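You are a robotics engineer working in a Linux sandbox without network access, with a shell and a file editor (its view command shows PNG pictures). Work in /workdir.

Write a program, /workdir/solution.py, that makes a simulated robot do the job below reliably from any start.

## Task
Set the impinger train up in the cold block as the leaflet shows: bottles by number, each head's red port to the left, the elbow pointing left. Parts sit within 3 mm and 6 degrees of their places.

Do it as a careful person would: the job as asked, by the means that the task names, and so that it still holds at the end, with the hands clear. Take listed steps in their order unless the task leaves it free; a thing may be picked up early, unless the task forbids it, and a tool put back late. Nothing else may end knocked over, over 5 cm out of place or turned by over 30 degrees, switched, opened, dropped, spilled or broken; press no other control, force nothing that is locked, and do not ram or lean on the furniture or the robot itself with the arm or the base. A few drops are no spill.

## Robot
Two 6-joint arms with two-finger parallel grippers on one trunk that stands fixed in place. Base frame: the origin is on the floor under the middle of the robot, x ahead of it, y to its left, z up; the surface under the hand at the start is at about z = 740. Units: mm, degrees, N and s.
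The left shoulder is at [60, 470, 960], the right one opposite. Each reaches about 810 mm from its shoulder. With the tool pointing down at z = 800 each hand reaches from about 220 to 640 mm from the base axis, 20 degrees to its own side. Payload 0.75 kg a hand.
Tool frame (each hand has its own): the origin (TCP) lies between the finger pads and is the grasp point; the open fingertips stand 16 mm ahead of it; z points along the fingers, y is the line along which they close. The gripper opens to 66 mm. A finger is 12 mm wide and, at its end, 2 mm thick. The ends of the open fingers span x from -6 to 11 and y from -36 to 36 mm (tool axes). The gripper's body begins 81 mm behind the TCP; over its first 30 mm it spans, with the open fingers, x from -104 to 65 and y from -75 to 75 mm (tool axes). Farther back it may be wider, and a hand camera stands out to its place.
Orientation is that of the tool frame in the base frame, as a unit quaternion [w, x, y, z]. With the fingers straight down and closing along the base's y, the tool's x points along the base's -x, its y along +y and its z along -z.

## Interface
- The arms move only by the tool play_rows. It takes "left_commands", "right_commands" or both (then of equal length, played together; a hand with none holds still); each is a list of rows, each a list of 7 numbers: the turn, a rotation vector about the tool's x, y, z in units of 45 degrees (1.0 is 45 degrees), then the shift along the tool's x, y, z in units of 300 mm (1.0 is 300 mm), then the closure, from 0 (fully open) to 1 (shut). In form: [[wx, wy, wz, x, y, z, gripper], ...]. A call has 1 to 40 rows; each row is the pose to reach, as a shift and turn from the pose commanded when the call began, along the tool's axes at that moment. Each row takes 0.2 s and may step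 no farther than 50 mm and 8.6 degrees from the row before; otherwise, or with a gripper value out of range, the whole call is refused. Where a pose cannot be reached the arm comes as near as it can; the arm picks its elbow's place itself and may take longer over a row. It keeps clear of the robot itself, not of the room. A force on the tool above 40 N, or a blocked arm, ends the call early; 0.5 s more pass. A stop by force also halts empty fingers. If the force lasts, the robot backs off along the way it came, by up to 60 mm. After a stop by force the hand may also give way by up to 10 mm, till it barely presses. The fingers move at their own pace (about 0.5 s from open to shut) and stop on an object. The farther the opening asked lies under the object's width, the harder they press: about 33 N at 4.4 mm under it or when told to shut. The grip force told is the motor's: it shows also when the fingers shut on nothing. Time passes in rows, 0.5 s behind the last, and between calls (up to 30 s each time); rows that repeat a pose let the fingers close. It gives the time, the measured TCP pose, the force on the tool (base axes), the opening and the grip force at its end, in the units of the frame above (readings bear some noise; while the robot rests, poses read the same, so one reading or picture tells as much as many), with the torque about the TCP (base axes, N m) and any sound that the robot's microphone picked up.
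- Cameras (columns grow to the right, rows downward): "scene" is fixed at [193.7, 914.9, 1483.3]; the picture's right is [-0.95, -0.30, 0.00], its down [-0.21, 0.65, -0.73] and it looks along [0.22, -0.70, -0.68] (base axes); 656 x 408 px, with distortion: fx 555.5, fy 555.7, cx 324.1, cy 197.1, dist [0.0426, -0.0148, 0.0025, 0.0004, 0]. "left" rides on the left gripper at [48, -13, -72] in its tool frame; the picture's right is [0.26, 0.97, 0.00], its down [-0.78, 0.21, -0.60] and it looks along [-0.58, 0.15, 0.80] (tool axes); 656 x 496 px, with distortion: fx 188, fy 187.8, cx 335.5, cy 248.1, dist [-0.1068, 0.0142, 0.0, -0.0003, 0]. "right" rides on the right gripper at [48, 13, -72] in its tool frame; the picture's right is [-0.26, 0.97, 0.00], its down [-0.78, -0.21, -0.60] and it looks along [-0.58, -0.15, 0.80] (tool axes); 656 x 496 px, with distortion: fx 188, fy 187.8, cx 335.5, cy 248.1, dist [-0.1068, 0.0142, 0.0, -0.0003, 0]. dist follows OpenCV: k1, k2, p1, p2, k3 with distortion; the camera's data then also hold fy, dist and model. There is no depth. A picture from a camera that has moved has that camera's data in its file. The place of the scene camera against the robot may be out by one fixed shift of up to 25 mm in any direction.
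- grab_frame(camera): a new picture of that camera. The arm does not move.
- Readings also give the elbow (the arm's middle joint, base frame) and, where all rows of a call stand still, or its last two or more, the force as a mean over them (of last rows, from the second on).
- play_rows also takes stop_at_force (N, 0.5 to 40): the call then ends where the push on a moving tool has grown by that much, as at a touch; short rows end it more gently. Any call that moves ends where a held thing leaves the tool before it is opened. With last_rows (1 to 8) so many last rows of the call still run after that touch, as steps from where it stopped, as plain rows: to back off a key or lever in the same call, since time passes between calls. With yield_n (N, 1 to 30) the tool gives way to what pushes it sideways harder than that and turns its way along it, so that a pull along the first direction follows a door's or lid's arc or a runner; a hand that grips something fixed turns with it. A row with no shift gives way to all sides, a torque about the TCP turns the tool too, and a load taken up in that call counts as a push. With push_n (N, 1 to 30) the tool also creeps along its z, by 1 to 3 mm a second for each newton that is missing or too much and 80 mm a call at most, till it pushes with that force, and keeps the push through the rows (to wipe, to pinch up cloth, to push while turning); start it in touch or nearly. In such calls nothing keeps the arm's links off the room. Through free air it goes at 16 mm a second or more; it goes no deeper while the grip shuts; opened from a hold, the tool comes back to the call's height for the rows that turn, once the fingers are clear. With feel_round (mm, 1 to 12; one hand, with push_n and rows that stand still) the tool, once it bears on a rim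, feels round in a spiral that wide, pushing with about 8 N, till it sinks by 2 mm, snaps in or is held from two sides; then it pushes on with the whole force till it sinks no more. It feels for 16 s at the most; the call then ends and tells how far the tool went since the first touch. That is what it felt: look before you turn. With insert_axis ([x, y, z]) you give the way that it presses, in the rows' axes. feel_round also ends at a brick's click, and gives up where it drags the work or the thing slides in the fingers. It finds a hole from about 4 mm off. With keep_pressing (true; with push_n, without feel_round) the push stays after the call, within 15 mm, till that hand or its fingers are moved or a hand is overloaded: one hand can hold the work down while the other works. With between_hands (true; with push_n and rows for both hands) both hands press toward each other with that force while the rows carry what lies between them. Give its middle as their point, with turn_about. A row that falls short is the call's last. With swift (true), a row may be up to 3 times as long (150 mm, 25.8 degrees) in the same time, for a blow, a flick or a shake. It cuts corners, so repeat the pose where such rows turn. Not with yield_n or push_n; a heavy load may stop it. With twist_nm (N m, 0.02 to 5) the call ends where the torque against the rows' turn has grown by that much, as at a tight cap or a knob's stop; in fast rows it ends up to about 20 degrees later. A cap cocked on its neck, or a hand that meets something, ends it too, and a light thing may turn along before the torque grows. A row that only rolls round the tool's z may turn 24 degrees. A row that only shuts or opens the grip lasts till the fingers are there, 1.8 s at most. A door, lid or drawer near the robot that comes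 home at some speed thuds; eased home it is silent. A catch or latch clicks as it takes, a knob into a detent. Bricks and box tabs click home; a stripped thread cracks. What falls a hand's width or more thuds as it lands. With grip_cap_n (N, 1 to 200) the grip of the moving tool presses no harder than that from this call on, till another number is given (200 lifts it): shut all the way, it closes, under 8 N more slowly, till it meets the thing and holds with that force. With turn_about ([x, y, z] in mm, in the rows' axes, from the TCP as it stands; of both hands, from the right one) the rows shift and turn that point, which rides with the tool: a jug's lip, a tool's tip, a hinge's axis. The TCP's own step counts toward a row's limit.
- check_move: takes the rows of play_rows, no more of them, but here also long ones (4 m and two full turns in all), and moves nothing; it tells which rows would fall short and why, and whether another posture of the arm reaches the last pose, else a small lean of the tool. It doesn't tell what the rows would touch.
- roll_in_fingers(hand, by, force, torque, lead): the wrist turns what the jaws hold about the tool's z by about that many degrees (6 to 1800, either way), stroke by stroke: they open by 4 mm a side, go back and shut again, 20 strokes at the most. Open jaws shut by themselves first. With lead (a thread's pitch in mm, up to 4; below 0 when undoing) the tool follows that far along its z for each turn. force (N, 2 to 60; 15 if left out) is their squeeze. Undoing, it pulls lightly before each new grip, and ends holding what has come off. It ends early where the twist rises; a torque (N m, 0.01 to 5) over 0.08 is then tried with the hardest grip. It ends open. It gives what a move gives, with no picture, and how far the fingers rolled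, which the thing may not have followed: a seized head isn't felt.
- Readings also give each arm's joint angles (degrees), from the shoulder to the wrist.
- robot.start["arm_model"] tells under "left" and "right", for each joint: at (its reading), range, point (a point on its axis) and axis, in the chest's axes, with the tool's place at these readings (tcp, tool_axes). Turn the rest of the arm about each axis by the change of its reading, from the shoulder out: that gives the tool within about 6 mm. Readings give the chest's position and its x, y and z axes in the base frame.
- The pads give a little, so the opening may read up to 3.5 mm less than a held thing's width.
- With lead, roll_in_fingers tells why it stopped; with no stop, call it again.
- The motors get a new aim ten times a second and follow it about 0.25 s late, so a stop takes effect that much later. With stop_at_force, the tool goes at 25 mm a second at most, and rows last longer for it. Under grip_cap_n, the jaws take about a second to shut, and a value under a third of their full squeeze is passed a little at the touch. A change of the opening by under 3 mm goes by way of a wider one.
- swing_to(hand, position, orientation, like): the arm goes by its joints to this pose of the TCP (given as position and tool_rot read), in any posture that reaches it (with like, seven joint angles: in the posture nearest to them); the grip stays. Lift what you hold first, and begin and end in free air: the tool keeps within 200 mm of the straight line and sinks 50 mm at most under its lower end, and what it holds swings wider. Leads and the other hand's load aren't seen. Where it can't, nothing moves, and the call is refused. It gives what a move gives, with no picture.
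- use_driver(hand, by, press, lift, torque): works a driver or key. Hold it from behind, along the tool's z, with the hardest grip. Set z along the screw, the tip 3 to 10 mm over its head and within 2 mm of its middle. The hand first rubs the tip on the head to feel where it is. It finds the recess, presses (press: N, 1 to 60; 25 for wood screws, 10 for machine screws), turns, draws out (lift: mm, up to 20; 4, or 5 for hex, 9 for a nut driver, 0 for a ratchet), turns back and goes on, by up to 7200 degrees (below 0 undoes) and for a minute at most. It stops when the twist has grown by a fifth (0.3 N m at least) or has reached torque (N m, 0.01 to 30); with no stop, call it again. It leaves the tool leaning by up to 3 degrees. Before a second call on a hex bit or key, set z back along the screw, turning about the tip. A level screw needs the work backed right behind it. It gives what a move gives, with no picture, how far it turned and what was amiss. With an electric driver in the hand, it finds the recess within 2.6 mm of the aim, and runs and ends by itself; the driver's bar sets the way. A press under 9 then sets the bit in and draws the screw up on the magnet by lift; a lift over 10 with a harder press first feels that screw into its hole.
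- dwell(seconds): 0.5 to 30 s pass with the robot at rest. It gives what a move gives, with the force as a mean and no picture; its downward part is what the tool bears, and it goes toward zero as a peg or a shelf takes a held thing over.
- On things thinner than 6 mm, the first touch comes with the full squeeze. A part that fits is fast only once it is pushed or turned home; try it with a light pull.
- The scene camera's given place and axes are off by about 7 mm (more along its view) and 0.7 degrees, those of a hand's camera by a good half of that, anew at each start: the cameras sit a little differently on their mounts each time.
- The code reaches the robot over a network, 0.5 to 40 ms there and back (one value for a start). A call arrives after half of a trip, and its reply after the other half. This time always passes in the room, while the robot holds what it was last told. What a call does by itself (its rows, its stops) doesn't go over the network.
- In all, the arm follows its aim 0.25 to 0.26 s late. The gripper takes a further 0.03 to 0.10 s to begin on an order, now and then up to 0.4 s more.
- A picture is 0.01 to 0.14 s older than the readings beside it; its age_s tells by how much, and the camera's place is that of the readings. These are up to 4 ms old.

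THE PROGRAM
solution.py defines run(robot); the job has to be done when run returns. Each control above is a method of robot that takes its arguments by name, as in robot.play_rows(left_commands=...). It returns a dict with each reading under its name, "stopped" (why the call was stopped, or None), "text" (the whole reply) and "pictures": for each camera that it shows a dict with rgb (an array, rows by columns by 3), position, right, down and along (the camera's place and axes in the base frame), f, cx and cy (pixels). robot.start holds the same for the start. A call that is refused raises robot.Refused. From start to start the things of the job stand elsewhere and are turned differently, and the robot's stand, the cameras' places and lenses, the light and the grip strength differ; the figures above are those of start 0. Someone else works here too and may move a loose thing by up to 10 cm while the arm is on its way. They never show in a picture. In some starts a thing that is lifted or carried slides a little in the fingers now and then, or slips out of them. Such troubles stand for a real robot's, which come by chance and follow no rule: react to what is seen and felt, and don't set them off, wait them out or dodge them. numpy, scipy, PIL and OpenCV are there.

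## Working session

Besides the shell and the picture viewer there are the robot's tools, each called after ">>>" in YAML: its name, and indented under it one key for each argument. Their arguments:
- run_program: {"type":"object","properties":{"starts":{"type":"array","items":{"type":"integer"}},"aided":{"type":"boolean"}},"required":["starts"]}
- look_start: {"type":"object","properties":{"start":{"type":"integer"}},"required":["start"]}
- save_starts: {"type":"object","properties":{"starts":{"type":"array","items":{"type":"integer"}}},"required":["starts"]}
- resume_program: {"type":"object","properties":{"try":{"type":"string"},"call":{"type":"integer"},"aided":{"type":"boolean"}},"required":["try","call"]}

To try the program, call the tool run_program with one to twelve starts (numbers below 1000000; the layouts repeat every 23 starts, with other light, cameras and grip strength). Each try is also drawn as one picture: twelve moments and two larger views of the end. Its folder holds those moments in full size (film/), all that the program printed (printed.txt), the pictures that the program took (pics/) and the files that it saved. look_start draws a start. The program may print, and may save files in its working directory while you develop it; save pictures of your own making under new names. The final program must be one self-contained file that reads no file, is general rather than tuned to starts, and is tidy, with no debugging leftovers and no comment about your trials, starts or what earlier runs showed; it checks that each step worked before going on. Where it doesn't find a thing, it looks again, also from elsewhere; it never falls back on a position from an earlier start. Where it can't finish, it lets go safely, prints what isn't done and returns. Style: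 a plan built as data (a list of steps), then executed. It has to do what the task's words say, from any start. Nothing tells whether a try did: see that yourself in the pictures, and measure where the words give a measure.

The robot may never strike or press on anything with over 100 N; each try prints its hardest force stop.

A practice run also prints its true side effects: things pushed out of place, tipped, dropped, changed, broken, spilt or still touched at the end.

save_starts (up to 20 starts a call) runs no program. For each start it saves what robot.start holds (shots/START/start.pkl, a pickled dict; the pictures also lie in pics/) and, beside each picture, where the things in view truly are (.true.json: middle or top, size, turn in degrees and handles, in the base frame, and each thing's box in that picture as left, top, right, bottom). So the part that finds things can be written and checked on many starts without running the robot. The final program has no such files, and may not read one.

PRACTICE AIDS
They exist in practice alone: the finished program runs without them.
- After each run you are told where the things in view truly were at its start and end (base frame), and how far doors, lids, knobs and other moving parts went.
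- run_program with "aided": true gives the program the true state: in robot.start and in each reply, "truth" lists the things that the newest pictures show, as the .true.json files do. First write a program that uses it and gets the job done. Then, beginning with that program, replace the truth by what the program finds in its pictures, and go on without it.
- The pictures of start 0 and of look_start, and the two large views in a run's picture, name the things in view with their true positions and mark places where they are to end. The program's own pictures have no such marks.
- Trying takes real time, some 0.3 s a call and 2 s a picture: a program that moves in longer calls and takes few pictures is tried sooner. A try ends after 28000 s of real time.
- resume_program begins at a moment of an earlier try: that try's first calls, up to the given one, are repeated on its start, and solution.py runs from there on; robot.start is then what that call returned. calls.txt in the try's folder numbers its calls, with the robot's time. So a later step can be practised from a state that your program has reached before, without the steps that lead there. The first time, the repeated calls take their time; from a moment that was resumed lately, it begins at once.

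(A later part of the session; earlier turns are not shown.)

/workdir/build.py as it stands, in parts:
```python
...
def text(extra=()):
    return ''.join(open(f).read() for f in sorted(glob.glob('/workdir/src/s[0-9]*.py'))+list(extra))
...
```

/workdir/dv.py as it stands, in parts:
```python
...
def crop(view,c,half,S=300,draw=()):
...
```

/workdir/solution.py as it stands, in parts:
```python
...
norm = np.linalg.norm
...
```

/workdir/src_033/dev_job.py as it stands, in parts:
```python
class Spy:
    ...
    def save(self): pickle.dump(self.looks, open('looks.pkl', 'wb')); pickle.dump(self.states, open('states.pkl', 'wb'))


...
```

>>> run_program:
  starts: [100,101,102,103,104,105,106,107,108,109,110,111]
  aided: false

```text
start 100: the program ran to its end; ended at 1009 s after 567 calls; force stops 0; side effects: none; picture: runs/034_start100/film.png
truly, at the start (base frame, mm): cold block middle [504.0, 12.0, 763.0], turned -82.0 degrees; red impinger bottle middle [355.0, 432.0, 790.0], turned 98.0 degrees; yellow impinger bottle middle [381.0, 207.0, 790.0], turned -85.0 degrees; green impinger bottle middle [340.0, 313.0, 790.0], turned -10.0 degrees; purple impinger bottle middle [437.0, 295.0, 790.0], turned 110.0 degrees; impinger head middle [340.0, -162.0, 756.0], turned 138.0 degrees; impinger head middle [439.0, -229.0, 804.0], turned -90.0 degrees; impinger head middle [513.0, -229.0, 804.0], turned -90.0 degrees; impinger head middle [587.0, -229.0, 804.0], turned -90.0 degrees; bridge tube middle [664.0, -335.0, 770.0], turned 156.0 degrees; bridge tube middle [622.0, -400.0, 765.0], turned -25.0 degrees; bridge tube middle [691.0, -120.0, 765.0], turned 87.0 degrees; inlet elbow middle [283.0, -256.0, 759.0], turned -53.0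 degrees; drying tube middle [553.0, -428.0, 780.0], turned -137.0 degrees; ice pack middle [532.0, 248.0, 777.0], turned -76.0 degrees; ice pack middle [627.0, 379.0, 777.0], turned 90.0 degrees
truly, at the end (base frame, mm): cold block middle [504.0, 12.0, 763.0], turned -82.0 degrees; red impinger bottle middle [469.0, 113.0, 800.0], turned 42.0 degrees; yellow impinger bottle middle [478.0, 44.0, 800.0], turned -98.0 degrees; green impinger bottle middle [488.0, -26.0, 800.0], turned -158.0 degrees; purple impinger bottle middle [497.0, -96.0, 800.0], turned -176.0 degrees; impinger head middle [497.0, -96.0, 822.0], turned -81.0 degrees; impinger head middle [488.0, -26.0, 822.0], turned -82.0 degrees; impinger head middle [468.0, 112.0, 822.0], turned -83.0 degrees; impinger head middle [478.0, 44.0, 822.0], turned -82.0 degrees; bridge tube middle [483.0, 9.0, 889.0], turned 98.0 degrees; bridge tube middle [473.0, 78.0, 889.0], turned 98.0 degrees; bridge tube middle [492.0, -60.0, 889.0], turned 98.0 degrees; inlet elbow middle [466.0, 133.0, 883.0], turned -84.0 degrees; drying tube middle [500.0, -107.0, 904.0], turned -113.0 degrees; ice pack middle [529.0, 85.0, 787.0], turned 98.0 degrees; ice pack middle [548.0, -53.0, 787.0], turned 98.0 degrees
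bridge from head 3 to head 4: the bridge didn't go in
elbow onto head 1: the elbow doesn't sit right
the train is set up

start 101: the program ran to its end; ended at 1042 s after 582 calls; force stops 0; side effects: none; picture: runs/034_start101/film.png
truly, at the start (base frame, mm): cold block middle [566.0, -54.0, 763.0], turned -82.0 degrees; red impinger bottle middle [420.0, 275.0, 790.0], turned -28.0 degrees; yellow impinger bottle middle [433.0, 100.0, 790.0], turned 22.0 degrees; green impinger bottle middle [395.0, 185.0, 790.0], turned -162.0 degrees; purple impinger bottle middle [561.0, 354.0, 790.0], turned 32.0 degrees; impinger head middle [383.0, -147.0, 756.0], turned -5.0 degrees; impinger head middle [473.0, -270.0, 804.0], turned -91.0 degrees; impinger head middle [547.0, -272.0, 804.0], turned -91.0 degrees; impinger head middle [621.0, -274.0, 804.0], turned -91.0 degrees; bridge tube middle [519.0, -469.0, 765.0], turned -97.0 degrees; bridge tube middle [567.0, -377.0, 773.0], turned -158.0 degrees; bridge tube middle [742.0, -460.0, 765.0], turned -29.0 degrees; inlet elbow middle [331.0, -335.0, 746.0], turned -23.0 degrees; drying tube middle [693.0, -204.0, 780.0], turned -171.0 degrees; ice pack middle [395.0, 9.0, 777.0], turned 54.0 degrees; ice pack middle [570.0, 230.0, 777.0], turned -60.0 degrees
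truly, at the end (base frame, mm): cold block middle [566.0, -54.0, 763.0], turned -82.0 degrees; red impinger bottle middle [530.0, 47.0, 800.0], turned 26.0 degrees; yellow impinger bottle middle [539.0, -23.0, 800.0], turned 11.0 degrees; green impinger bottle middle [550.0, -92.0, 800.0], turned -176.0 degrees; purple impinger bottle middle [559.0, -161.0, 800.0], turned -66.0 degrees; impinger head middle [559.0, -162.0, 822.0], turned -82.0 degrees; impinger head middle [549.0, -92.0, 822.0], turned -83.0 degrees; impinger head middle [539.0, -23.0, 822.0], turned -81.0 degrees; impinger head middle [530.0, 47.0, 822.0], turned -82.0 degrees; bridge tube middle [534.0, 12.0, 889.0], turned -82.0 degrees; bridge tube middle [544.0, -57.0, 889.0], turned 99.0 degrees; bridge tube middle [554.0, -127.0, 889.0], turned -83.0 degrees; inlet elbow middle [527.0, 68.0, 883.0], turned -82.0 degrees; drying tube middle [561.0, -174.0, 904.0], turned -97.0 degrees; ice pack middle [611.0, -119.0, 787.0], turned 98.0 degrees; ice pack middle [590.0, 21.0, 787.0], turned -82.0 degrees
ice pack into slot 2: the ice pack doesn't sit in the fingers as it did
the train is set up

start 102: the program ran to its end; ended at 949 s after 519 calls; force stops 0; side effects: none; picture: runs/034_start102/film.png
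truly, at the start (base frame, mm): cold block middle [433.0, 92.0, 763.0], turned -97.0 degrees; red impinger bottle middle [275.0, 381.0, 790.0], turned 140.0 degrees; yellow impinger bottle middle [367.0, 347.0, 790.0], turned -51.0 degrees; green impinger bottle middle [304.0, 202.0, 790.0], turned -174.0 degrees; purple impinger bottle middle [281.0, 464.0, 790.0], turned 84.0 degrees; impinger head middle [363.0, -118.0, 804.0], turned -89.0 degrees; impinger head middle [437.0, -118.0, 804.0], turned -89.0 degrees; impinger head middle [511.0, -117.0, 804.0], turned -89.0 degrees; impinger head middle [626.0, -52.0, 756.0], turned 70.0 degrees; bridge tube middle [361.0, -372.0, 765.0], turned -32.0 degrees; bridge tube middle [290.0, 27.0, 765.0], turned -132.0 degrees; bridge tube middle [421.0, -219.0, 773.0], turned 178.0 degrees; inlet elbow middle [292.0, -217.0, 767.0], turned -95.0 degrees; drying tube middle [590.0, 37.0, 780.0], turned -119.0 degrees; ice pack middle [607.0, 254.0, 777.0], turned -152.0 degrees; ice pack middle [502.0, 360.0, 777.0], turned -119.0 degrees
truly, at the end (base frame, mm): cold block middle [433.0, 92.0, 763.0], turned -97.0 degrees; red impinger bottle middle [425.0, 199.0, 800.0], turned 44.0 degrees; yellow impinger bottle middle [416.0, 129.0, 800.0], turned -48.0 degrees; green impinger bottle middle [407.0, 60.0, 800.0], turned 58.0 degrees; purple impinger bottle middle [398.0, -10.0, 800.0], turned 122.0 degrees; impinger head middle [425.0, 199.0, 822.0], turned -98.0 degrees; impinger head middle [408.0, 60.0, 822.0], turned -96.0 degrees; impinger head middle [417.0, 129.0, 822.0], turned -97.0 degrees; impinger head middle [398.0, -9.0, 822.0], turned -97.0 degrees; bridge tube middle [412.0, 95.0, 889.0],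 turned 82.0 degrees; bridge tube middle [421.0, 164.0, 889.0], turned -97.0 degrees; bridge tube middle [403.0, 26.0, 889.0], turned 82.0 degrees; inlet elbow middle [429.0, 220.0, 883.0], turned -98.0 degrees; drying tube middle [397.0, -21.0, 904.0], turned -169.0 degrees; ice pack middle [458.0, 18.0, 787.0], turned 83.0 degrees; ice pack middle [476.0, 158.0, 787.0], turned -97.0 degrees
the train is set up

start 103: the program ran to its end; ended at 1373 s after 802 calls; force stops 0; side effects: none; picture: runs/034_start103/film.png
truly, at the start (base frame, mm): cold block middle [502.0, -39.0, 763.0], turned -86.0 degrees; red impinger bottle middle [394.0, 417.0, 790.0], turned 2.0 degrees; yellow impinger bottle middle [578.0, 181.0, 790.0], turned -114.0 degrees; green impinger bottle middle [376.0, 183.0, 790.0], turned -135.0 degrees; purple impinger bottle middle [473.0, 348.0, 790.0], turned 18.0 degrees; impinger head middle [327.0, -194.0, 756.0], turned -109.0 degrees; impinger head middle [425.0, -255.0, 804.0], turned -90.0 degrees; impinger head middle [499.0, -255.0, 804.0], turned -90.0 degrees; impinger head middle [573.0, -256.0, 804.0], turned -90.0 degrees; bridge tube middle [674.0, -295.0, 765.0], turned -100.0 degrees; bridge tube middle [614.0, -161.0, 765.0], turned -79.0 degrees; bridge tube middle [733.0, -382.0, 765.0], turned -95.0 degrees; inlet elbow middle [348.0, -459.0, 759.0], turned 75.0 degrees; drying tube middle [571.0, -322.0, 788.0], turned -109.0 degrees; ice pack middle [299.0, -48.0, 777.0], turned 107.0 degrees; ice pack middle [553.0, 347.0, 777.0], turned -109.0 degrees
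truly, at the end (base frame, mm): cold block middle [502.0, -39.0, 763.0], turned -86.0 degrees; red impinger bottle middle [472.0, 64.0, 800.0], turned 84.0 degrees; yellow impinger bottle middle [478.0, -6.0, 800.0], turned -85.0 degrees; green impinger bottle middle [483.0, -75.0, 800.0], turned -125.0 degrees; purple impinger bottle middle [488.0, -145.0, 800.0], turned -94.0 degrees; impinger head middle [488.0, -145.0, 822.0], turned -85.0 degrees; impinger head middle [473.0, 65.0, 822.0], turned -86.0 degrees; impinger head middle [478.0, -6.0, 822.0], turned -86.0 degrees; impinger head middle [483.0, -75.0, 822.0], turned -87.0 degrees; bridge tube middle [481.0, -41.0, 889.0], turned -86.0 degrees; bridge tube middle [486.0, -110.0, 889.0], turned -86.0 degrees; bridge tube middle [475.0, 29.0, 889.0], turned -85.0 degrees; inlet elbow middle [471.0, 86.0, 883.0], turned -86.0 degrees; drying tube middle [489.0, -158.0, 904.0], turned -93.0 degrees; ice pack middle [530.0, 34.0, 787.0], turned 94.0 degrees; ice pack middle [541.0, -106.0, 787.0], turned -85.0 degrees
ice pack into slot 1: the left arm stopped: stopped in row 8 (left hand): the held thing left the tool; the commanded pose is now the measured one
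elbow onto head 1: the elbow has escaped the fingers
the train is set up

start 104: the program ran to its end; ended at 1327 s after 666 calls; force stops 0; side effects: none; picture: runs/034_start104/film.png
truly, at the start (base frame, mm): cold block middle [479.0, 95.0, 763.0], turned 5.0 degrees; red impinger bottle middle [308.0, 409.0, 790.0], turned -19.0 degrees; yellow impinger bottle middle [432.0, 302.0, 790.0], turned 115.0 degrees; green impinger bottle middle [311.0, 255.0, 790.0], turned -119.0 degrees; purple impinger bottle middle [373.0, 469.0, 790.0], turned 86.0 degrees; impinger head middle [335.0, -116.0, 756.0], turned -19.0 degrees; impinger head middle [473.0, -135.0, 804.0], turned -94.0 degrees; impinger head middle [514.0, -56.0, 756.0], turned -153.0 degrees; impinger head middle [609.0, -66.0, 756.0], turned 43.0 degrees; bridge tube middle [650.0, -243.0, 773.0], turned 2.0 degrees; bridge tube middle [531.0, -225.0, 773.0], turned 146.0 degrees; bridge tube middle [453.0, -332.0, 765.0], turned 23.0 degrees; inlet elbow middle [375.0, -352.0, 759.0], turned -164.0 degrees; drying tube middle [584.0, -380.0, 780.0], turned -42.0 degrees; ice pack middle [553.0, 343.0, 777.0], turned -66.0 degrees; ice pack middle [692.0, 362.0, 777.0], turned 41.0 degrees
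truly, at the end (base frame, mm): cold block middle [479.0, 95.0, 763.0], turned 5.0 degrees; red impinger bottle middle [376.0, 64.0, 800.0], turned -14.0 degrees; yellow impinger bottle middle [446.0, 69.0, 800.0], turned 28.0 degrees; green impinger bottle middle [515.0, 76.0, 800.0], turned -159.0 degrees; purple impinger bottle middle [585.0, 82.0, 800.0], turned 160.0 degrees; impinger head middle [446.0, 69.0, 822.0], turned 5.0 degrees; impinger head middle [377.0, 64.0, 822.0], turned 7.0 degrees; impinger head middle [515.0, 76.0, 822.0], turned 8.0 degrees; impinger head middle [585.0, 82.0, 822.0], turned 8.0 degrees; bridge tube middle [481.0, 72.0, 889.0], turned 4.0 degrees; bridge tube middle [550.0, 79.0, 889.0], turned -176.0 degrees; bridge tube middle [412.0, 67.0, 889.0], turned 3.0 degrees; inlet elbow middle [355.0, 62.0, 883.0], turned 4.0 degrees; drying tube middle [596.0, 83.0, 904.0], turned -63.0 degrees; ice pack middle [406.0, 122.0, 787.0], turned 5.0 degrees; ice pack middle [545.0, 135.0, 787.0], turned 5.0 degrees
bottle 3 into well 3: the left arm stopped: stopped in row 12 (left hand): the held thing left the tool; the commanded pose is now the measured one
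head onto bottle 3: the head is not to be seen where it was
head onto bottle 3: the head is not to be seen where it was
head onto bottle 4: the rack has moved
drying tube onto head 4: the drying tube didn't go in
drying tube onto head 4: the drying tube didn't go in
the train is set up

start 105: the program ran to its end; ended at 1264 s after 643 calls; force stops 0; side effects: none; picture: runs/034_start105/film.png
truly, at the start (base frame, mm): cold block middle [539.0, 131.0, 763.0], turned 102.0 degrees; red impinger bottle middle [317.0, 401.0, 790.0], turned -81.0 degrees; yellow impinger bottle middle [339.0, 157.0, 790.0], turned -83.0 degrees; green impinger bottle middle [386.0, 361.0, 790.0], turned -95.0 degrees; purple impinger bottle middle [399.0, 259.0, 790.0], turned -72.0 degrees; impinger head middle [336.0, 29.0, 759.0], turned 158.0 degrees; impinger head middle [439.0, -85.0, 804.0], turned -88.0 degrees; impinger head middle [513.0, -82.0, 804.0], turned -88.0 degrees; impinger head middle [587.0, -79.0, 804.0], turned -88.0 degrees; bridge tube middle [398.0, 67.0, 765.0], turned 92.0 degrees; bridge tube middle [318.0, -351.0, 765.0], turned 57.0 degrees; bridge tube middle [433.0, -249.0, 770.0], turned 106.0 degrees; inlet elbow middle [372.0, -337.0, 759.0], turned -61.0 degrees; drying tube middle [517.0, -176.0, 788.0], turned -5.0 degrees; ice pack middle [474.0, 583.0, 777.0], turned 35.0 degrees; ice pack middle [637.0, 370.0, 777.0], turned 35.0 degrees
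truly, at the end (base frame, mm): cold block middle [539.0, 131.0, 763.0], turned 102.0 degrees; red impinger bottle middle [582.0, 33.0, 800.0], turned -45.0 degrees; yellow impinger bottle middle [568.0, 101.0, 800.0], turned -152.0 degrees; green impinger bottle middle [554.0, 170.0, 800.0], turned 21.0 degrees; purple impinger bottle middle [540.0, 238.0, 800.0], turned 56.0 degrees; impinger head middle [582.0, 33.0, 822.0], turned 97.0 degrees; impinger head middle [568.0, 101.0, 822.0], turned 102.0 degrees; impinger head middle [554.0, 170.0, 822.0], turned 104.0 degrees; impinger head middle [540.0, 239.0, 822.0], turned 104.0 degrees; bridge tube middle [575.0, 67.0, 889.0], turned 103.0 degrees; bridge tube middle [547.0, 204.0, 889.0], turned 101.0 degrees; bridge tube middle [561.0, 136.0, 889.0], turned 100.0 degrees; inlet elbow middle [585.0, 12.0, 883.0], turned 102.0 degrees; drying tube middle [537.0, 250.0, 904.0], turned -3.0 degrees; ice pack middle [492.0, 192.0, 787.0], turned -78.0 degrees; ice pack middle [520.0, 55.0, 787.0], turned -79.0 degrees
head onto bottle 1: the head has moved
head onto bottle 3: the right arm stopped: stopped in row 3 (right hand): the held thing left the tool; the commanded pose is now the measured one
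the train is set up

start 106: the program ran to its end; ended at 1316 s after 673 calls; force stops 0; side effects: none; picture: runs/034_start106/film.png
truly, at the start (base frame, mm): cold block middle [505.0, -35.0, 763.0], turned -90.0 degrees; red impinger bottle middle [304.0, 217.0, 790.0], turned 55.0 degrees; yellow impinger bottle middle [393.0, 162.0, 790.0], turned 122.0 degrees; green impinger bottle middle [387.0, 31.0, 790.0], turned -114.0 degrees; purple impinger bottle middle [513.0, 241.0, 790.0], turned -69.0 degrees; impinger head middle [362.0, -260.0, 804.0], turned -90.0 degrees; impinger head middle [409.0, -176.0, 756.0], turned -172.0 degrees; impinger head middle [510.0, -260.0, 804.0], turned -90.0 degrees; impinger head middle [651.0, -189.0, 763.0], turned -73.0 degrees; bridge tube middle [746.0, -309.0, 765.0], turned -99.0 degrees; bridge tube middle [306.0, -123.0, 765.0], turned 94.0 degrees; bridge tube middle [723.0, -400.0, 765.0], turned -65.0 degrees; inlet elbow middle [289.0, -406.0, 759.0], turned -13.0 degrees; drying tube middle [485.0, -311.0, 754.0], turned 173.0 degrees; ice pack middle [655.0, -62.0, 777.0], turned 78.0 degrees; ice pack middle [608.0, 364.0, 777.0], turned 116.0 degrees
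truly, at the end (base frame, mm): cold block middle [505.0, -35.0, 763.0], turned -90.0 degrees; red impinger bottle middle [484.0, 70.0, 800.0], turned 155.0 degrees; yellow impinger bottle middle [483.0, 0.0, 800.0], turned 24.0 degrees; green impinger bottle middle [483.0, -70.0, 800.0], turned -149.0 degrees; purple impinger bottle middle [483.0, -140.0, 800.0], turned -166.0 degrees; impinger head middle [484.0, 0.0, 822.0], turned -89.0 degrees; impinger head middle [483.0, -70.0, 822.0], turned -89.0 degrees; impinger head middle [484.0, 70.0, 822.0], turned -88.0 degrees; impinger head middle [483.0, -140.0, 822.0], turned -89.0 degrees; bridge tube middle [483.0, -105.0, 889.0], turned -90.0 degrees; bridge tube middle [484.0, 35.0, 889.0], turned 89.0 degrees; bridge tube middle [484.0, -35.0, 889.0], turned -91.0 degrees; inlet elbow middle [484.0, 91.0, 883.0], turned -89.0 degrees; drying tube middle [484.0, -152.0, 904.0], turned -38.0 degrees; ice pack middle [539.0, -105.0, 787.0], turned 89.0 degrees; ice pack middle [539.0, 34.0, 787.0], turned 90.0 degrees
ice pack into slot 2: the ice pack doesn't sit in the fingers as it did
drying tube onto head 4: the drying tube didn't go in
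the train is set up

start 107: the program ran to its end; ended at 878 s after 511 calls; force stops 0; side effects: none; picture: runs/034_start107/film.png
truly, at the start (base frame, mm): cold block middle [514.0, 58.0, 763.0], turned -98.0 degrees; red impinger bottle middle [335.0, 410.0, 790.0], turned 69.0 degrees; yellow impinger bottle middle [388.0, 305.0, 790.0], turned -35.0 degrees; green impinger bottle middle [330.0, 168.0, 790.0], turned 55.0 degrees; purple impinger bottle middle [553.0, 406.0, 790.0], turned 70.0 degrees; impinger head middle [380.0, -98.0, 758.0], turned 160.0 degrees; impinger head middle [436.0, -160.0, 804.0], turned -90.0 degrees; impinger head middle [510.0, -160.0, 804.0], turned -90.0 degrees; impinger head middle [584.0, -160.0, 804.0], turned -90.0 degrees; bridge tube middle [469.0, -375.0, 765.0], turned 120.0 degrees; bridge tube middle [296.0, -86.0, 765.0], turned -123.0 degrees; bridge tube middle [609.0, -375.0, 765.0], turned -80.0 degrees; inlet elbow middle [282.0, -376.0, 747.0], turned 41.0 degrees; drying tube middle [769.0, -306.0, 780.0], turned 9.0 degrees; ice pack middle [569.0, 311.0, 777.0], turned -114.0 degrees; ice pack middle [673.0, 382.0, 777.0], turned -160.0 degrees
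truly, at the end (base frame, mm): cold block middle [514.0, 58.0, 763.0], turned -98.0 degrees; red impinger bottle middle [507.0, 164.0, 800.0], turned 125.0 degrees; yellow impinger bottle middle [497.0, 95.0, 800.0], turned 126.0 degrees; green impinger bottle middle [488.0, 26.0, 800.0], turned -84.0 degrees; purple impinger bottle middle [479.0, -44.0, 800.0], turned 119.0 degrees; impinger head middle [479.0, -44.0, 822.0], turned -100.0 degrees; impinger head middle [507.0, 164.0, 822.0], turned -99.0 degrees; impinger head middle [498.0, 95.0, 822.0], turned -98.0 degrees; impinger head middle [488.0, 26.0, 822.0], turned -98.0 degrees; bridge tube middle [484.0, -9.0, 889.0], turned -97.0 degrees; bridge tube middle [502.0, 129.0, 889.0], turned -98.0 degrees; bridge tube middle [493.0, 61.0, 889.0], turned -97.0 degrees; inlet elbow middle [510.0, 185.0, 883.0], turned -98.0 degrees; drying tube middle [477.0, -55.0, 904.0], turned 73.0 degrees; ice pack middle [558.0, 122.0, 787.0], turned 82.0 degrees; ice pack middle [539.0, -16.0, 787.0], turned 82.0 degrees
the train is set up

start 108: the program ran to its end; ended at 1058 s after 570 calls; force stops 0; side effects: none; picture: runs/034_start108/film.png
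truly, at the start (base frame, mm): cold block middle [465.0, 104.0, 763.0], turned -90.0 degrees; red impinger bottle middle [297.0, 496.0, 790.0], turned 42.0 degrees; yellow impinger bottle middle [448.0, 379.0, 790.0], turned -107.0 degrees; green impinger bottle middle [279.0, 341.0, 790.0], turned 119.0 degrees; purple impinger bottle middle [312.0, 409.0, 790.0], turned 8.0 degrees; impinger head middle [310.0, -44.0, 756.0], turned 103.0 degrees; impinger head middle [401.0, -124.0, 804.0], turned -89.0 degrees; impinger head middle [475.0, -123.0, 804.0], turned -89.0 degrees; impinger head middle [549.0, -122.0, 804.0], turned -89.0 degrees; bridge tube middle [663.0, -123.0, 765.0], turned 48.0 degrees; bridge tube middle [368.0, -234.0, 773.0], turned -170.0 degrees; bridge tube middle [394.0, -386.0, 765.0], turned -177.0 degrees; inlet elbow middle [321.0, -296.0, 759.0], turned -24.0 degrees; drying tube middle [516.0, -337.0, 780.0], turned 77.0 degrees; ice pack middle [358.0, 201.0, 777.0], turned 107.0 degrees; ice pack middle [574.0, 348.0, 777.0], turned 9.0 degrees
truly, at the end (base frame, mm): cold block middle [465.0, 104.0, 763.0], turned -90.0 degrees; red impinger bottle middle [443.0, 209.0, 800.0], turned -41.0 degrees; yellow impinger bottle middle [443.0, 138.0, 800.0], turned 13.0 degrees; green impinger bottle middle [443.0, 69.0, 800.0], turned 124.0 degrees; purple impinger bottle middle [444.0, -1.0, 800.0], turned 3.0 degrees; impinger head middle [444.0, -1.0, 822.0], turned -90.0 degrees; impinger head middle [443.0, 209.0, 822.0], turned -89.0 degrees; impinger head middle [443.0, 69.0, 822.0], turned -92.0 degrees; impinger head middle [443.0, 139.0, 822.0], turned -89.0 degrees; bridge tube middle [444.0, 34.0, 889.0], turned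 91.0 degrees; bridge tube middle [443.0, 173.0, 889.0], turned 90.0 degrees; bridge tube middle [443.0, 104.0, 889.0], turned -89.0 degrees; inlet elbow middle [443.0, 230.0, 883.0], turned -90.0 degrees; drying tube middle [444.0, -13.0, 904.0], turned -153.0 degrees; ice pack middle [500.0, 34.0, 787.0], turned 90.0 degrees; ice pack middle [499.0, 174.0, 787.0], turned 90.0 degrees
bottle 3 into well 3: the bottle 3 is not to be seen where it was
bottle 3 into well 3: the bottle 3 is not to be seen where it was
bridge from head 1 to head 2: the right arm stopped: stopped in row 10 (right hand): the held thing left the tool; the commanded pose is now the measured one
the train is set up

start 109: the program ran to its end; ended at 1600 s after 782 calls; force stops 0; side effects: none; picture: runs/034_start109/film.png
truly, at the start (base frame, mm): cold block middle [458.0, -113.0, 763.0], turned 173.0 degrees; red impinger bottle middle [333.0, 285.0, 790.0], turned -130.0 degrees; yellow impinger bottle middle [490.0, 120.0, 790.0], turned -88.0 degrees; green impinger bottle middle [331.0, 144.0, 790.0], turned 159.0 degrees; purple impinger bottle middle [504.0, 182.0, 790.0], turned -80.0 degrees; impinger head middle [362.0, -260.0, 804.0], turned -90.0 degrees; impinger head middle [436.0, -260.0, 804.0], turned -90.0 degrees; impinger head middle [510.0, -260.0, 804.0], turned -90.0 degrees; impinger head middle [687.0, -270.0, 752.0], turned -119.0 degrees; bridge tube middle [597.0, -362.0, 773.0], turned 19.0 degrees; bridge tube middle [687.0, -339.0, 765.0], turned 6.0 degrees; bridge tube middle [402.0, -454.0, 765.0], turned 128.0 degrees; inlet elbow middle [289.0, -325.0, 759.0], turned -47.0 degrees; drying tube middle [555.0, -488.0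, 780.0], turned 142.0 degrees; ice pack middle [399.0, 50.0, 777.0], turned -136.0 degrees; ice pack middle [435.0, 363.0, 777.0], turned -133.0 degrees
truly, at the end (base frame, mm): cold block middle [459.0, -113.0, 763.0], turned 173.0 degrees; red impinger bottle middle [565.0, -104.0, 800.0], turned 146.0 degrees; yellow impinger bottle middle [496.0, -95.0, 800.0], turned -179.0 degrees; green impinger bottle middle [427.0, -86.0, 800.0], turned -74.0 degrees; purple impinger bottle middle [357.0, -77.0, 800.0], turned -11.0 degrees; impinger head middle [566.0, -104.0, 822.0], turned 173.0 degrees; impinger head middle [496.0, -95.0, 822.0], turned 173.0 degrees; impinger head middle [427.0, -86.0, 822.0], turned 173.0 degrees; impinger head middle [357.0, -77.0, 822.0], turned 173.0 degrees; bridge tube middle [462.0, -90.0, 889.0], turned -8.0 degrees; bridge tube middle [392.0, -81.0, 889.0], turned -8.0 degrees; bridge tube middle [531.0, -99.0, 889.0], turned -7.0 degrees; inlet elbow middle [587.0, -106.0, 883.0], turned 173.0 degrees; drying tube middle [345.0, -75.0, 904.0], turned -22.0 degrees; ice pack middle [524.0, -155.0, 787.0], turned 172.0 degrees; ice pack middle [385.0, -138.0, 787.0], turned 172.0 degrees
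ice pack into slot 1: the right arm stopped: stopped in row 6 (right hand): the held thing left the tool; the commanded pose is now the measured one
ice pack into slot 2: the ice pack doesn't sit in the fingers as it did
head onto bottle 1: the right arm stopped: stopped in row 3 (right hand): the held thing left the tool; the commanded pose is now the measured one
head onto bottle 3: the head can't be lined up
head onto bottle 3: the bottle 3 is not to be seen where it was
the bottle 3 is gone from where it was
bottle 3 into well 3: the bottle 3 doesn't sit right
head onto bottle 3: the right arm stopped: stopped in row 6 (right hand): the held thing left the tool; the commanded pose is now the measured one
head onto bottle 4: the head doesn't sit in the fingers as it did
the train is set up

start 110: the program ran to its end; ended at 1281 s after 687 calls; force stops 0; side effects: none; picture: runs/034_start110/film.png
truly, at the start (base frame, mm): cold block middle [486.0, 14.0, 763.0], turned -90.0 degrees; red impinger bottle middle [419.0, 465.0, 790.0], turned 21.0 degrees; yellow impinger bottle middle [498.0, 223.0, 790.0], turned 24.0 degrees; green impinger bottle middle [414.0, 255.0, 790.0], turned -130.0 degrees; purple impinger bottle middle [510.0, 371.0, 790.0], turned -20.0 degrees; impinger head middle [319.0, -170.0, 756.0], turned 120.0 degrees; impinger head middle [432.0, -216.0, 804.0], turned -83.0 degrees; impinger head middle [506.0, -207.0, 804.0], turned -83.0 degrees; impinger head middle [647.0, -87.0, 756.0], turned -161.0 degrees; bridge tube middle [403.0, -309.0, 773.0], turned -72.0 degrees; bridge tube middle [488.0, -494.0, 765.0], turned -158.0 degrees; bridge tube middle [728.0, -205.0, 765.0], turned 65.0 degrees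; inlet elbow middle [328.0, -325.0, 767.0], turned -6.0 degrees; drying tube middle [594.0, -402.0, 780.0], turned 49.0 degrees; ice pack middle [614.0, 302.0, 777.0], turned 9.0 degrees; ice pack middle [358.0, 154.0, 777.0], turned 157.0 degrees
truly, at the end (base frame, mm): cold block middle [486.0, 14.0, 763.0], turned -90.0 degrees; red impinger bottle middle [464.0, 118.0, 800.0], turned 71.0 degrees; yellow impinger bottle middle [464.0, 48.0, 800.0], turned -67.0 degrees; green impinger bottle middle [464.0, -22.0, 800.0], turned -66.0 degrees; purple impinger bottle middle [464.0, -91.0, 800.0], turned -165.0 degrees; impinger head middle [465.0, -21.0, 822.0], turned -89.0 degrees; impinger head middle [465.0, 48.0, 822.0], turned -90.0 degrees; impinger head middle [464.0, 119.0, 822.0], turned -89.0 degrees; impinger head middle [464.0, -92.0, 822.0], turned -89.0 degrees; bridge tube middle [465.0, 13.0, 889.0], turned -90.0 degrees; bridge tube middle [465.0, 83.0, 889.0], turned -90.0 degrees; bridge tube middle [465.0, -56.0, 889.0], turned 88.0 degrees; inlet elbow middle [464.0, 140.0, 883.0], turned -90.0 degrees; drying tube middle [465.0, -103.0, 904.0], turned 35.0 degrees; ice pack middle [520.0, 83.0, 787.0], turned -90.0 degrees; ice pack middle [521.0, -56.0, 787.0], turned -90.0 degrees
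ice pack into slot 2: the ice pack can't be lined up
ice pack into slot 2: the ice pack can't be lined up
bottle 2 into well 2: the left arm stopped: stopped in row 6 (left hand): the held thing left the tool; the commanded pose is now the measured one
bottle 2 into well 2: the left arm stopped: stopped in row 6 (left hand): the held thing left the tool; the commanded pose is now the measured one
head onto bottle 3: the head is not to be seen where it was
the head is gone from where it was
the train is set up

start 111: the program ran to its end; ended at 1299 s after 655 calls; force stops 0; side effects: none; picture: runs/034_start111/film.png
truly, at the start (base frame, mm): cold block middle [505.0, -35.0, 763.0], turned -90.0 degrees; red impinger bottle middle [362.0, 351.0, 790.0], turned -109.0 degrees; yellow impinger bottle middle [584.0, 225.0, 790.0], turned -108.0 degrees; green impinger bottle middle [349.0, 92.0, 790.0], turned 61.0 degrees; purple impinger bottle middle [391.0, 230.0, 790.0], turned -167.0 degrees; impinger head middle [362.0, -193.0, 756.0], turned -119.0 degrees; impinger head middle [393.0, -126.0, 756.0], turned 165.0 degrees; impinger head middle [510.0, -260.0, 805.0], turned -90.0 degrees; impinger head middle [627.0, -206.0, 756.0], turned -83.0 degrees; bridge tube middle [708.0, -416.0, 765.0], turned -127.0 degrees; bridge tube middle [383.0, -490.0, 765.0], turned -143.0 degrees; bridge tube middle [413.0, -419.0, 770.0], turned 67.0 degrees; inlet elbow middle [325.0, -326.0, 767.0], turned -87.0 degrees; drying tube middle [759.0, -326.0, 780.0], turned 66.0 degrees; ice pack middle [354.0, -12.0, 777.0], turned 27.0 degrees; ice pack middle [469.0, 343.0, 777.0], turned -146.0 degrees
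truly, at the end (base frame, mm): cold block middle [505.0, -35.0, 763.0], turned -90.0 degrees; red impinger bottle middle [483.0, 70.0, 800.0], turned 162.0 degrees; yellow impinger bottle middle [483.0, 0.0, 800.0], turned 144.0 degrees; green impinger bottle middle [483.0, -70.0, 800.0], turned 97.0 degrees; purple impinger bottle middle [483.0, -140.0, 800.0], turned -1.0 degrees; impinger head middle [483.0, -70.0, 822.0], turned -88.0 degrees; impinger head middle [483.0, 0.0, 822.0], turned -92.0 degrees; impinger head middle [484.0, 70.0, 822.0], turned -90.0 degrees; impinger head middle [484.0, -141.0, 822.0], turned -88.0 degrees; bridge tube middle [483.0, -106.0, 889.0], turned -90.0 degrees; bridge tube middle [484.0, 35.0, 889.0], turned 90.0 degrees; bridge tube middle [482.0, -35.0, 889.0], turned -90.0 degrees; inlet elbow middle [483.0, 91.0, 883.0], turned -90.0 degrees; drying tube middle [484.0, -153.0, 904.0], turned 141.0 degrees; ice pack middle [539.0, -104.0, 787.0], turned 90.0 degrees; ice pack middle [539.0, 35.0, 787.0], turned -90.0 degrees
bottle 3 into well 3: the bottle 3 is not to be seen where it was
head onto bottle 2: the head doesn't sit in the fingers as it did
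head onto bottle 3: the head is not to be seen where it was
the train is set up
```

```bash
cd /workdir; ls runs/034_start105 runs/034_start105/film; cat runs/034_start105/printed.txt | head -20; ls runs | tail -15
```

```text
runs/034_start105:
calls.txt
film
film.png
pics
printed.txt
solution.py

runs/034_start105/film:
00_0s.png
01_42s.png
02_109s.png
03_157s.png
04_223s.png
05_316s.png
06_398s.png
07_553s.png
08_763s.png
09_938s.png
10_1102s.png
11_1264s.png
head onto bottle 1: the head has moved
head onto bottle 3: the right arm stopped: stopped in row 3 (right hand): the held thing left the tool; the commanded pose is now the measured one
the train is set up
033_start81
033_start87
033_start96
034_start100
034_start101
034_start102
034_start103
034_start104
034_start105
034_start106
034_start107
034_start108
034_start109
034_start110
034_start111
```

View /workdir/runs/034_start105/film.png

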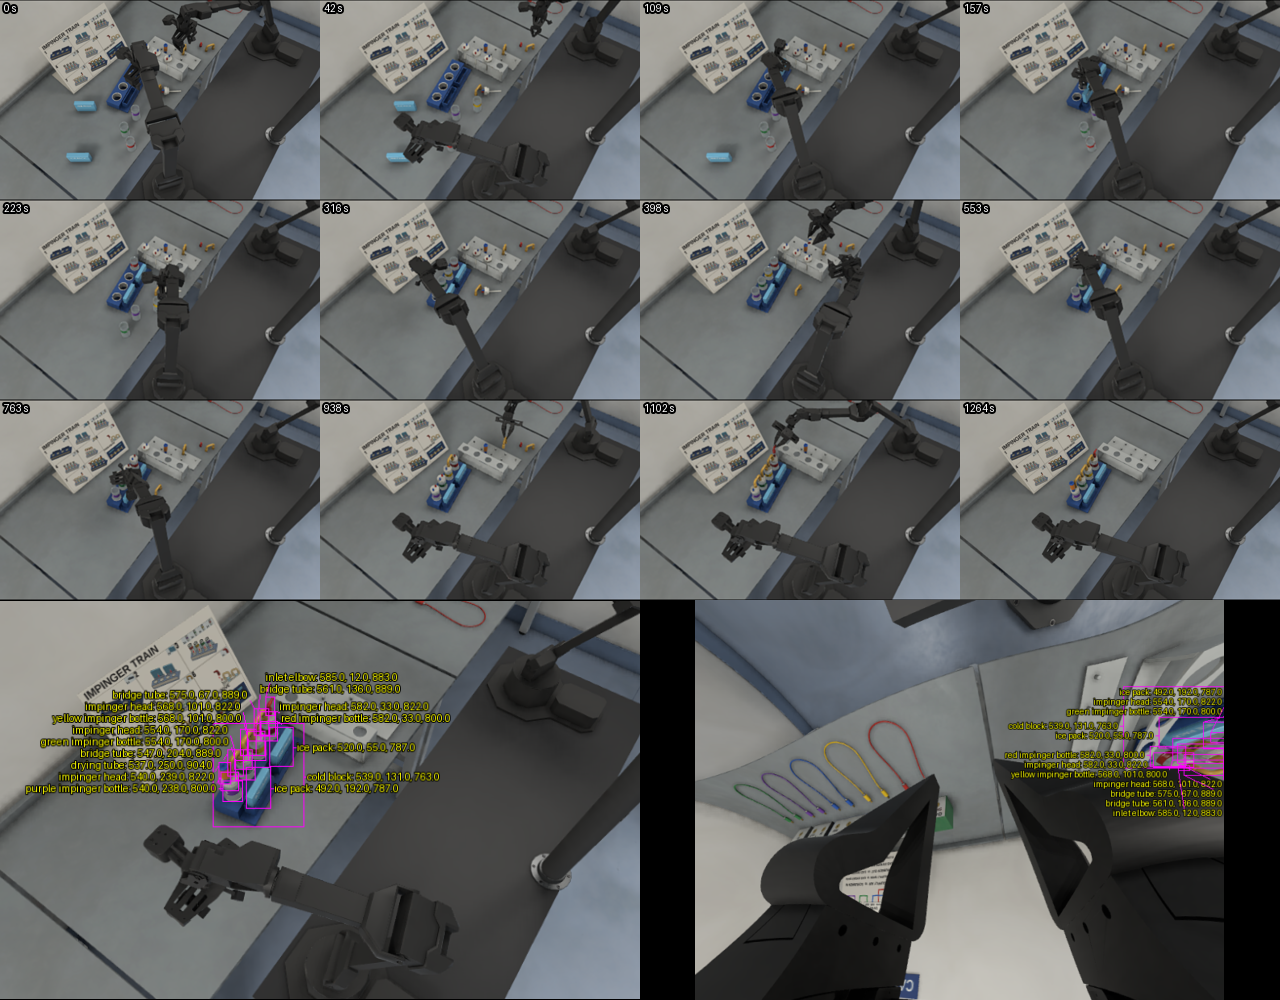

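```bash
cd /workdir; cat > fin.py <<'EOF'
"""measure reported end places: block; 4 bottles; 4 heads; 3 bridges; elbow; dryer; 2 packs (x y z yaw)"""
import numpy as np,sys
def score(name,text):
    r=np.array([[float(v) for v in p.split()] for p in text.split(';')])
    a=np.radians(r[0,3]); R=np.array([[np.cos(a),-np.sin(a)],[np.sin(a),np.cos(a)]]); W=[(i-1.5)*70 for i in range(4)]
    want=[('bottle%d'%(i+1),[1+i],x,-22,800,0) for i,x in enumerate(W)]+[('head%d'%(i+1),range(5,9),x,-22,822,360) for i,x in enumerate(W)]+[('bridge%d'%(i+1),range(9,12),x+35,-22,889,180) for i,x in enumerate(W[:3])]+[('elbow',[12],W[0]-21.3,-22,883,360),('dryer',[13],W[3]+12,-22,904,0)]+[('pack',[14,15],x,34,787.5,180) for x in(-70,70)]
    res=[]
    for n,ids,x,y,z,m in want:
        p=np.r_[r[0,:2]+R@[x,y],z]; d,i=min((np.linalg.norm(r[i,:3]-p),i) for i in ids)
        res.append((d,abs((r[i,3]-r[0,3]+m/2)%m-m/2) if m else 0,n))
    d=max(res); an=max(res,key=lambda t:t[1])
    print(name,'worst %.1f mm (%s), %.0f deg (%s)'%(d[0],d[2],an[1],an[2]),'OK' if d[0]<=3 and an[1]<=6 else 'FAIL')
for line in open(sys.argv[1]):
    if line.strip(): score(*line.split(':'))
EOF
cat > end034.txt <<'EOF'
100:504 12 763 -82;469 113 800 42;478 44 800 -98;488 -26 800 -158;497 -96 800 -176;497 -96 822 -81;488 -26 822 -82;468 112 822 -83;478 44 822 -82;483 9 889 98;473 78 889 98;492 -60 889 98;466 133 883 -84;500 -107 904 -113;529 85 787 98;548 -53 787 98
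101:566 -54 763 -82;530 47 800 26;539 -23 800 11;550 -92 800 -176;559 -161 800 -66;559 -162 822 -82;549 -92 822 -83;539 -23 822 -81;530 47 822 -82;534 12 889 -82;544 -57 889 99;554 -127 889 -83;527 68 883 -82;561 -174 904 -97;611 -119 787 98;590 21 787 -82
102:433 92 763 -97;425 199 800 44;416 129 800 -48;407 60 800 58;398 -10 800 122;425 199 822 -98;408 60 822 -96;417 129 822 -97;398 -9 822 -97;412 95 889 82;421 164 889 -97;403 26 889 82;429 220 883 -98;397 -21 904 -169;458 18 787 83;476 158 787 -97
103:502 -39 763 -86;472 64 800 84;478 -6 800 -85;483 -75 800 -125;488 -145 800 -94;488 -145 822 -85;473 65 822 -86;478 -6 822 -86;483 -75 822 -87;481 -41 889 -86;486 -110 889 -86;475 29 889 -85;471 86 883 -86;489 -158 904 -93;530 34 787 94;541 -106 787 -85
104:479 95 763 5;376 64 800 -14;446 69 800 28;515 76 800 -159;585 82 800 160;446 69 822 5;377 64 822 7;515 76 822 8;585 82 822 8;481 72 889 4;550 79 889 -176;412 67 889 3;355 62 883 4;596 83 904 -63;406 122 787 5;545 135 787 5
105:539 131 763 102;582 33 800 -45;568 101 800 -152;554 170 800 21;540 238 800 56;582 33 822 97;568 101 822 102;554 170 822 104;540 239 822 104;575 67 889 103;547 204 889 101;561 136 889 100;585 12 883 102;537 250 904 -3;492 192 787 -78;520 55 787 -79
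106:505 -35 763 -90;484 70 800 155;483 0 800 24;483 -70 800 -149;483 -140 800 -166;484 0 822 -89;483 -70 822 -89;484 70 822 -88;483 -140 822 -89;483 -105 889 -90;484 35 889 89;484 -35 889 -91;484 91 883 -89;484 -152 904 -38;539 -105 787 89;539 34 787 90
107:514 58 763 -98;507 164 800 125;497 95 800 126;488 26 800 -84;479 -44 800 119;479 -44 822 -100;507 164 822 -99;498 95 822 -98;488 26 822 -98;484 -9 889 -97;502 129 889 -98;493 61 889 -97;510 185 883 -98;477 -55 904 73;558 122 787 82;539 -16 787 82
108:465 104 763 -90;443 209 800 -41;443 138 800 13;443 69 800 124;444 -1 800 3;444 -1 822 -90;443 209 822 -89;443 69 822 -92;443 139 822 -89;444 34 889 91;443 173 889 90;443 104 889 -89;443 230 883 -90;444 -13 904 -153;500 34 787 90;499 174 787 90
109:459 -113 763 173;565 -104 800 146;496 -95 800 -179;427 -86 800 -74;357 -77 800 -11;566 -104 822 173;496 -95 822 173;427 -86 822 173;357 -77 822 173;462 -90 889 -8;392 -81 889 -8;531 -99 889 -7;587 -106 883 173;345 -75 904 -22;524 -155 787 172;385 -138 787 172
110:486 14 763 -90;464 118 800 71;464 48 800 -67;464 -22 800 -66;464 -91 800 -165;465 -21 822 -89;465 48 822 -90;464 119 822 -89;464 -92 822 -89;465 13 889 -90;465 83 889 -90;465 -56 889 88;464 140 883 -90;465 -103 904 35;520 83 787 -90;521 -56 787 -90
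111:505 -35 763 -90;483 70 800 162;483 0 800 144;483 -70 800 97;483 -140 800 -1;483 -70 822 -88;483 0 822 -92;484 70 822 -90;484 -141 822 -88;483 -106 889 -90;484 35 889 90;482 -35 889 -90;483 91 883 -90;484 -153 904 141;539 -104 787 90;539 35 787 -90
EOF
python fin.py end034.txt; cmp solution.py runs/034_start105/solution.py && echo same
for d in runs/034_*; do echo $d $(grep -c -i -E "thud|click|crack" $d/calls.txt); done; head -5 runs/034_start109/calls.txt | cut -c1-300
```

```text
100 worst 1.7 mm (elbow), 2 deg (elbow) OK
101 worst 1.7 mm (pack), 1 deg (head2) OK
102 worst 2.4 mm (elbow), 1 deg (head1) OK
103 worst 1.4 mm (pack), 1 deg (head3) OK
104 worst 1.5 mm (dryer), 3 deg (head3) OK
105 worst 1.8 mm (elbow), 5 deg (head1) OK
106 worst 1.1 mm (pack), 2 deg (head1) OK
107 worst 1.8 mm (head4), 2 deg (head4) OK
108 worst 1.1 mm (pack), 2 deg (head3) OK
109 worst 2.0 mm (dryer), 1 deg (bridge2) OK
110 worst 1.4 mm (head2), 2 deg (bridge3) OK
111 worst 1.4 mm (head4), 2 deg (head2) OK
same
runs/034_start100 0
runs/034_start101 0
runs/034_start102 0
runs/034_start103 0
runs/034_start104 0
runs/034_start105 0
runs/034_start106 0
runs/034_start107 0
runs/034_start108 0
runs/034_start109 0
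runs/034_start110 0
runs/034_start111 0
1 1.8 s swing_to
2 4.0 s swing_to
3 8.8 s play_rows
4 8.8 s grab_frame
5 11.3 s play_rows
```

```bash
cd /workdir; python - <<'EOF'
from PIL import Image, ImageDraw
import glob
S=Image.new('RGB',(1600,1125))
for i,d in enumerate(sorted(glob.glob('runs/034_*'))):
    f=sorted(glob.glob(d+'/film/11_*'))[0]; im=Image.open(f).convert('RGB')
    w,h=im.size
    im=im.crop((int(w*.22),int(h*.03),int(w*.72),int(h*.78))).resize((400,375),Image.LANCZOS)
    ImageDraw.Draw(im).text((4,4),d[-8:],fill=(255,255,0))
    S.paste(im,(400*(i%4),375*(i//4)))
S.save('v/ends034.png'); print(w,h)
EOF
```

```text
640 400
```

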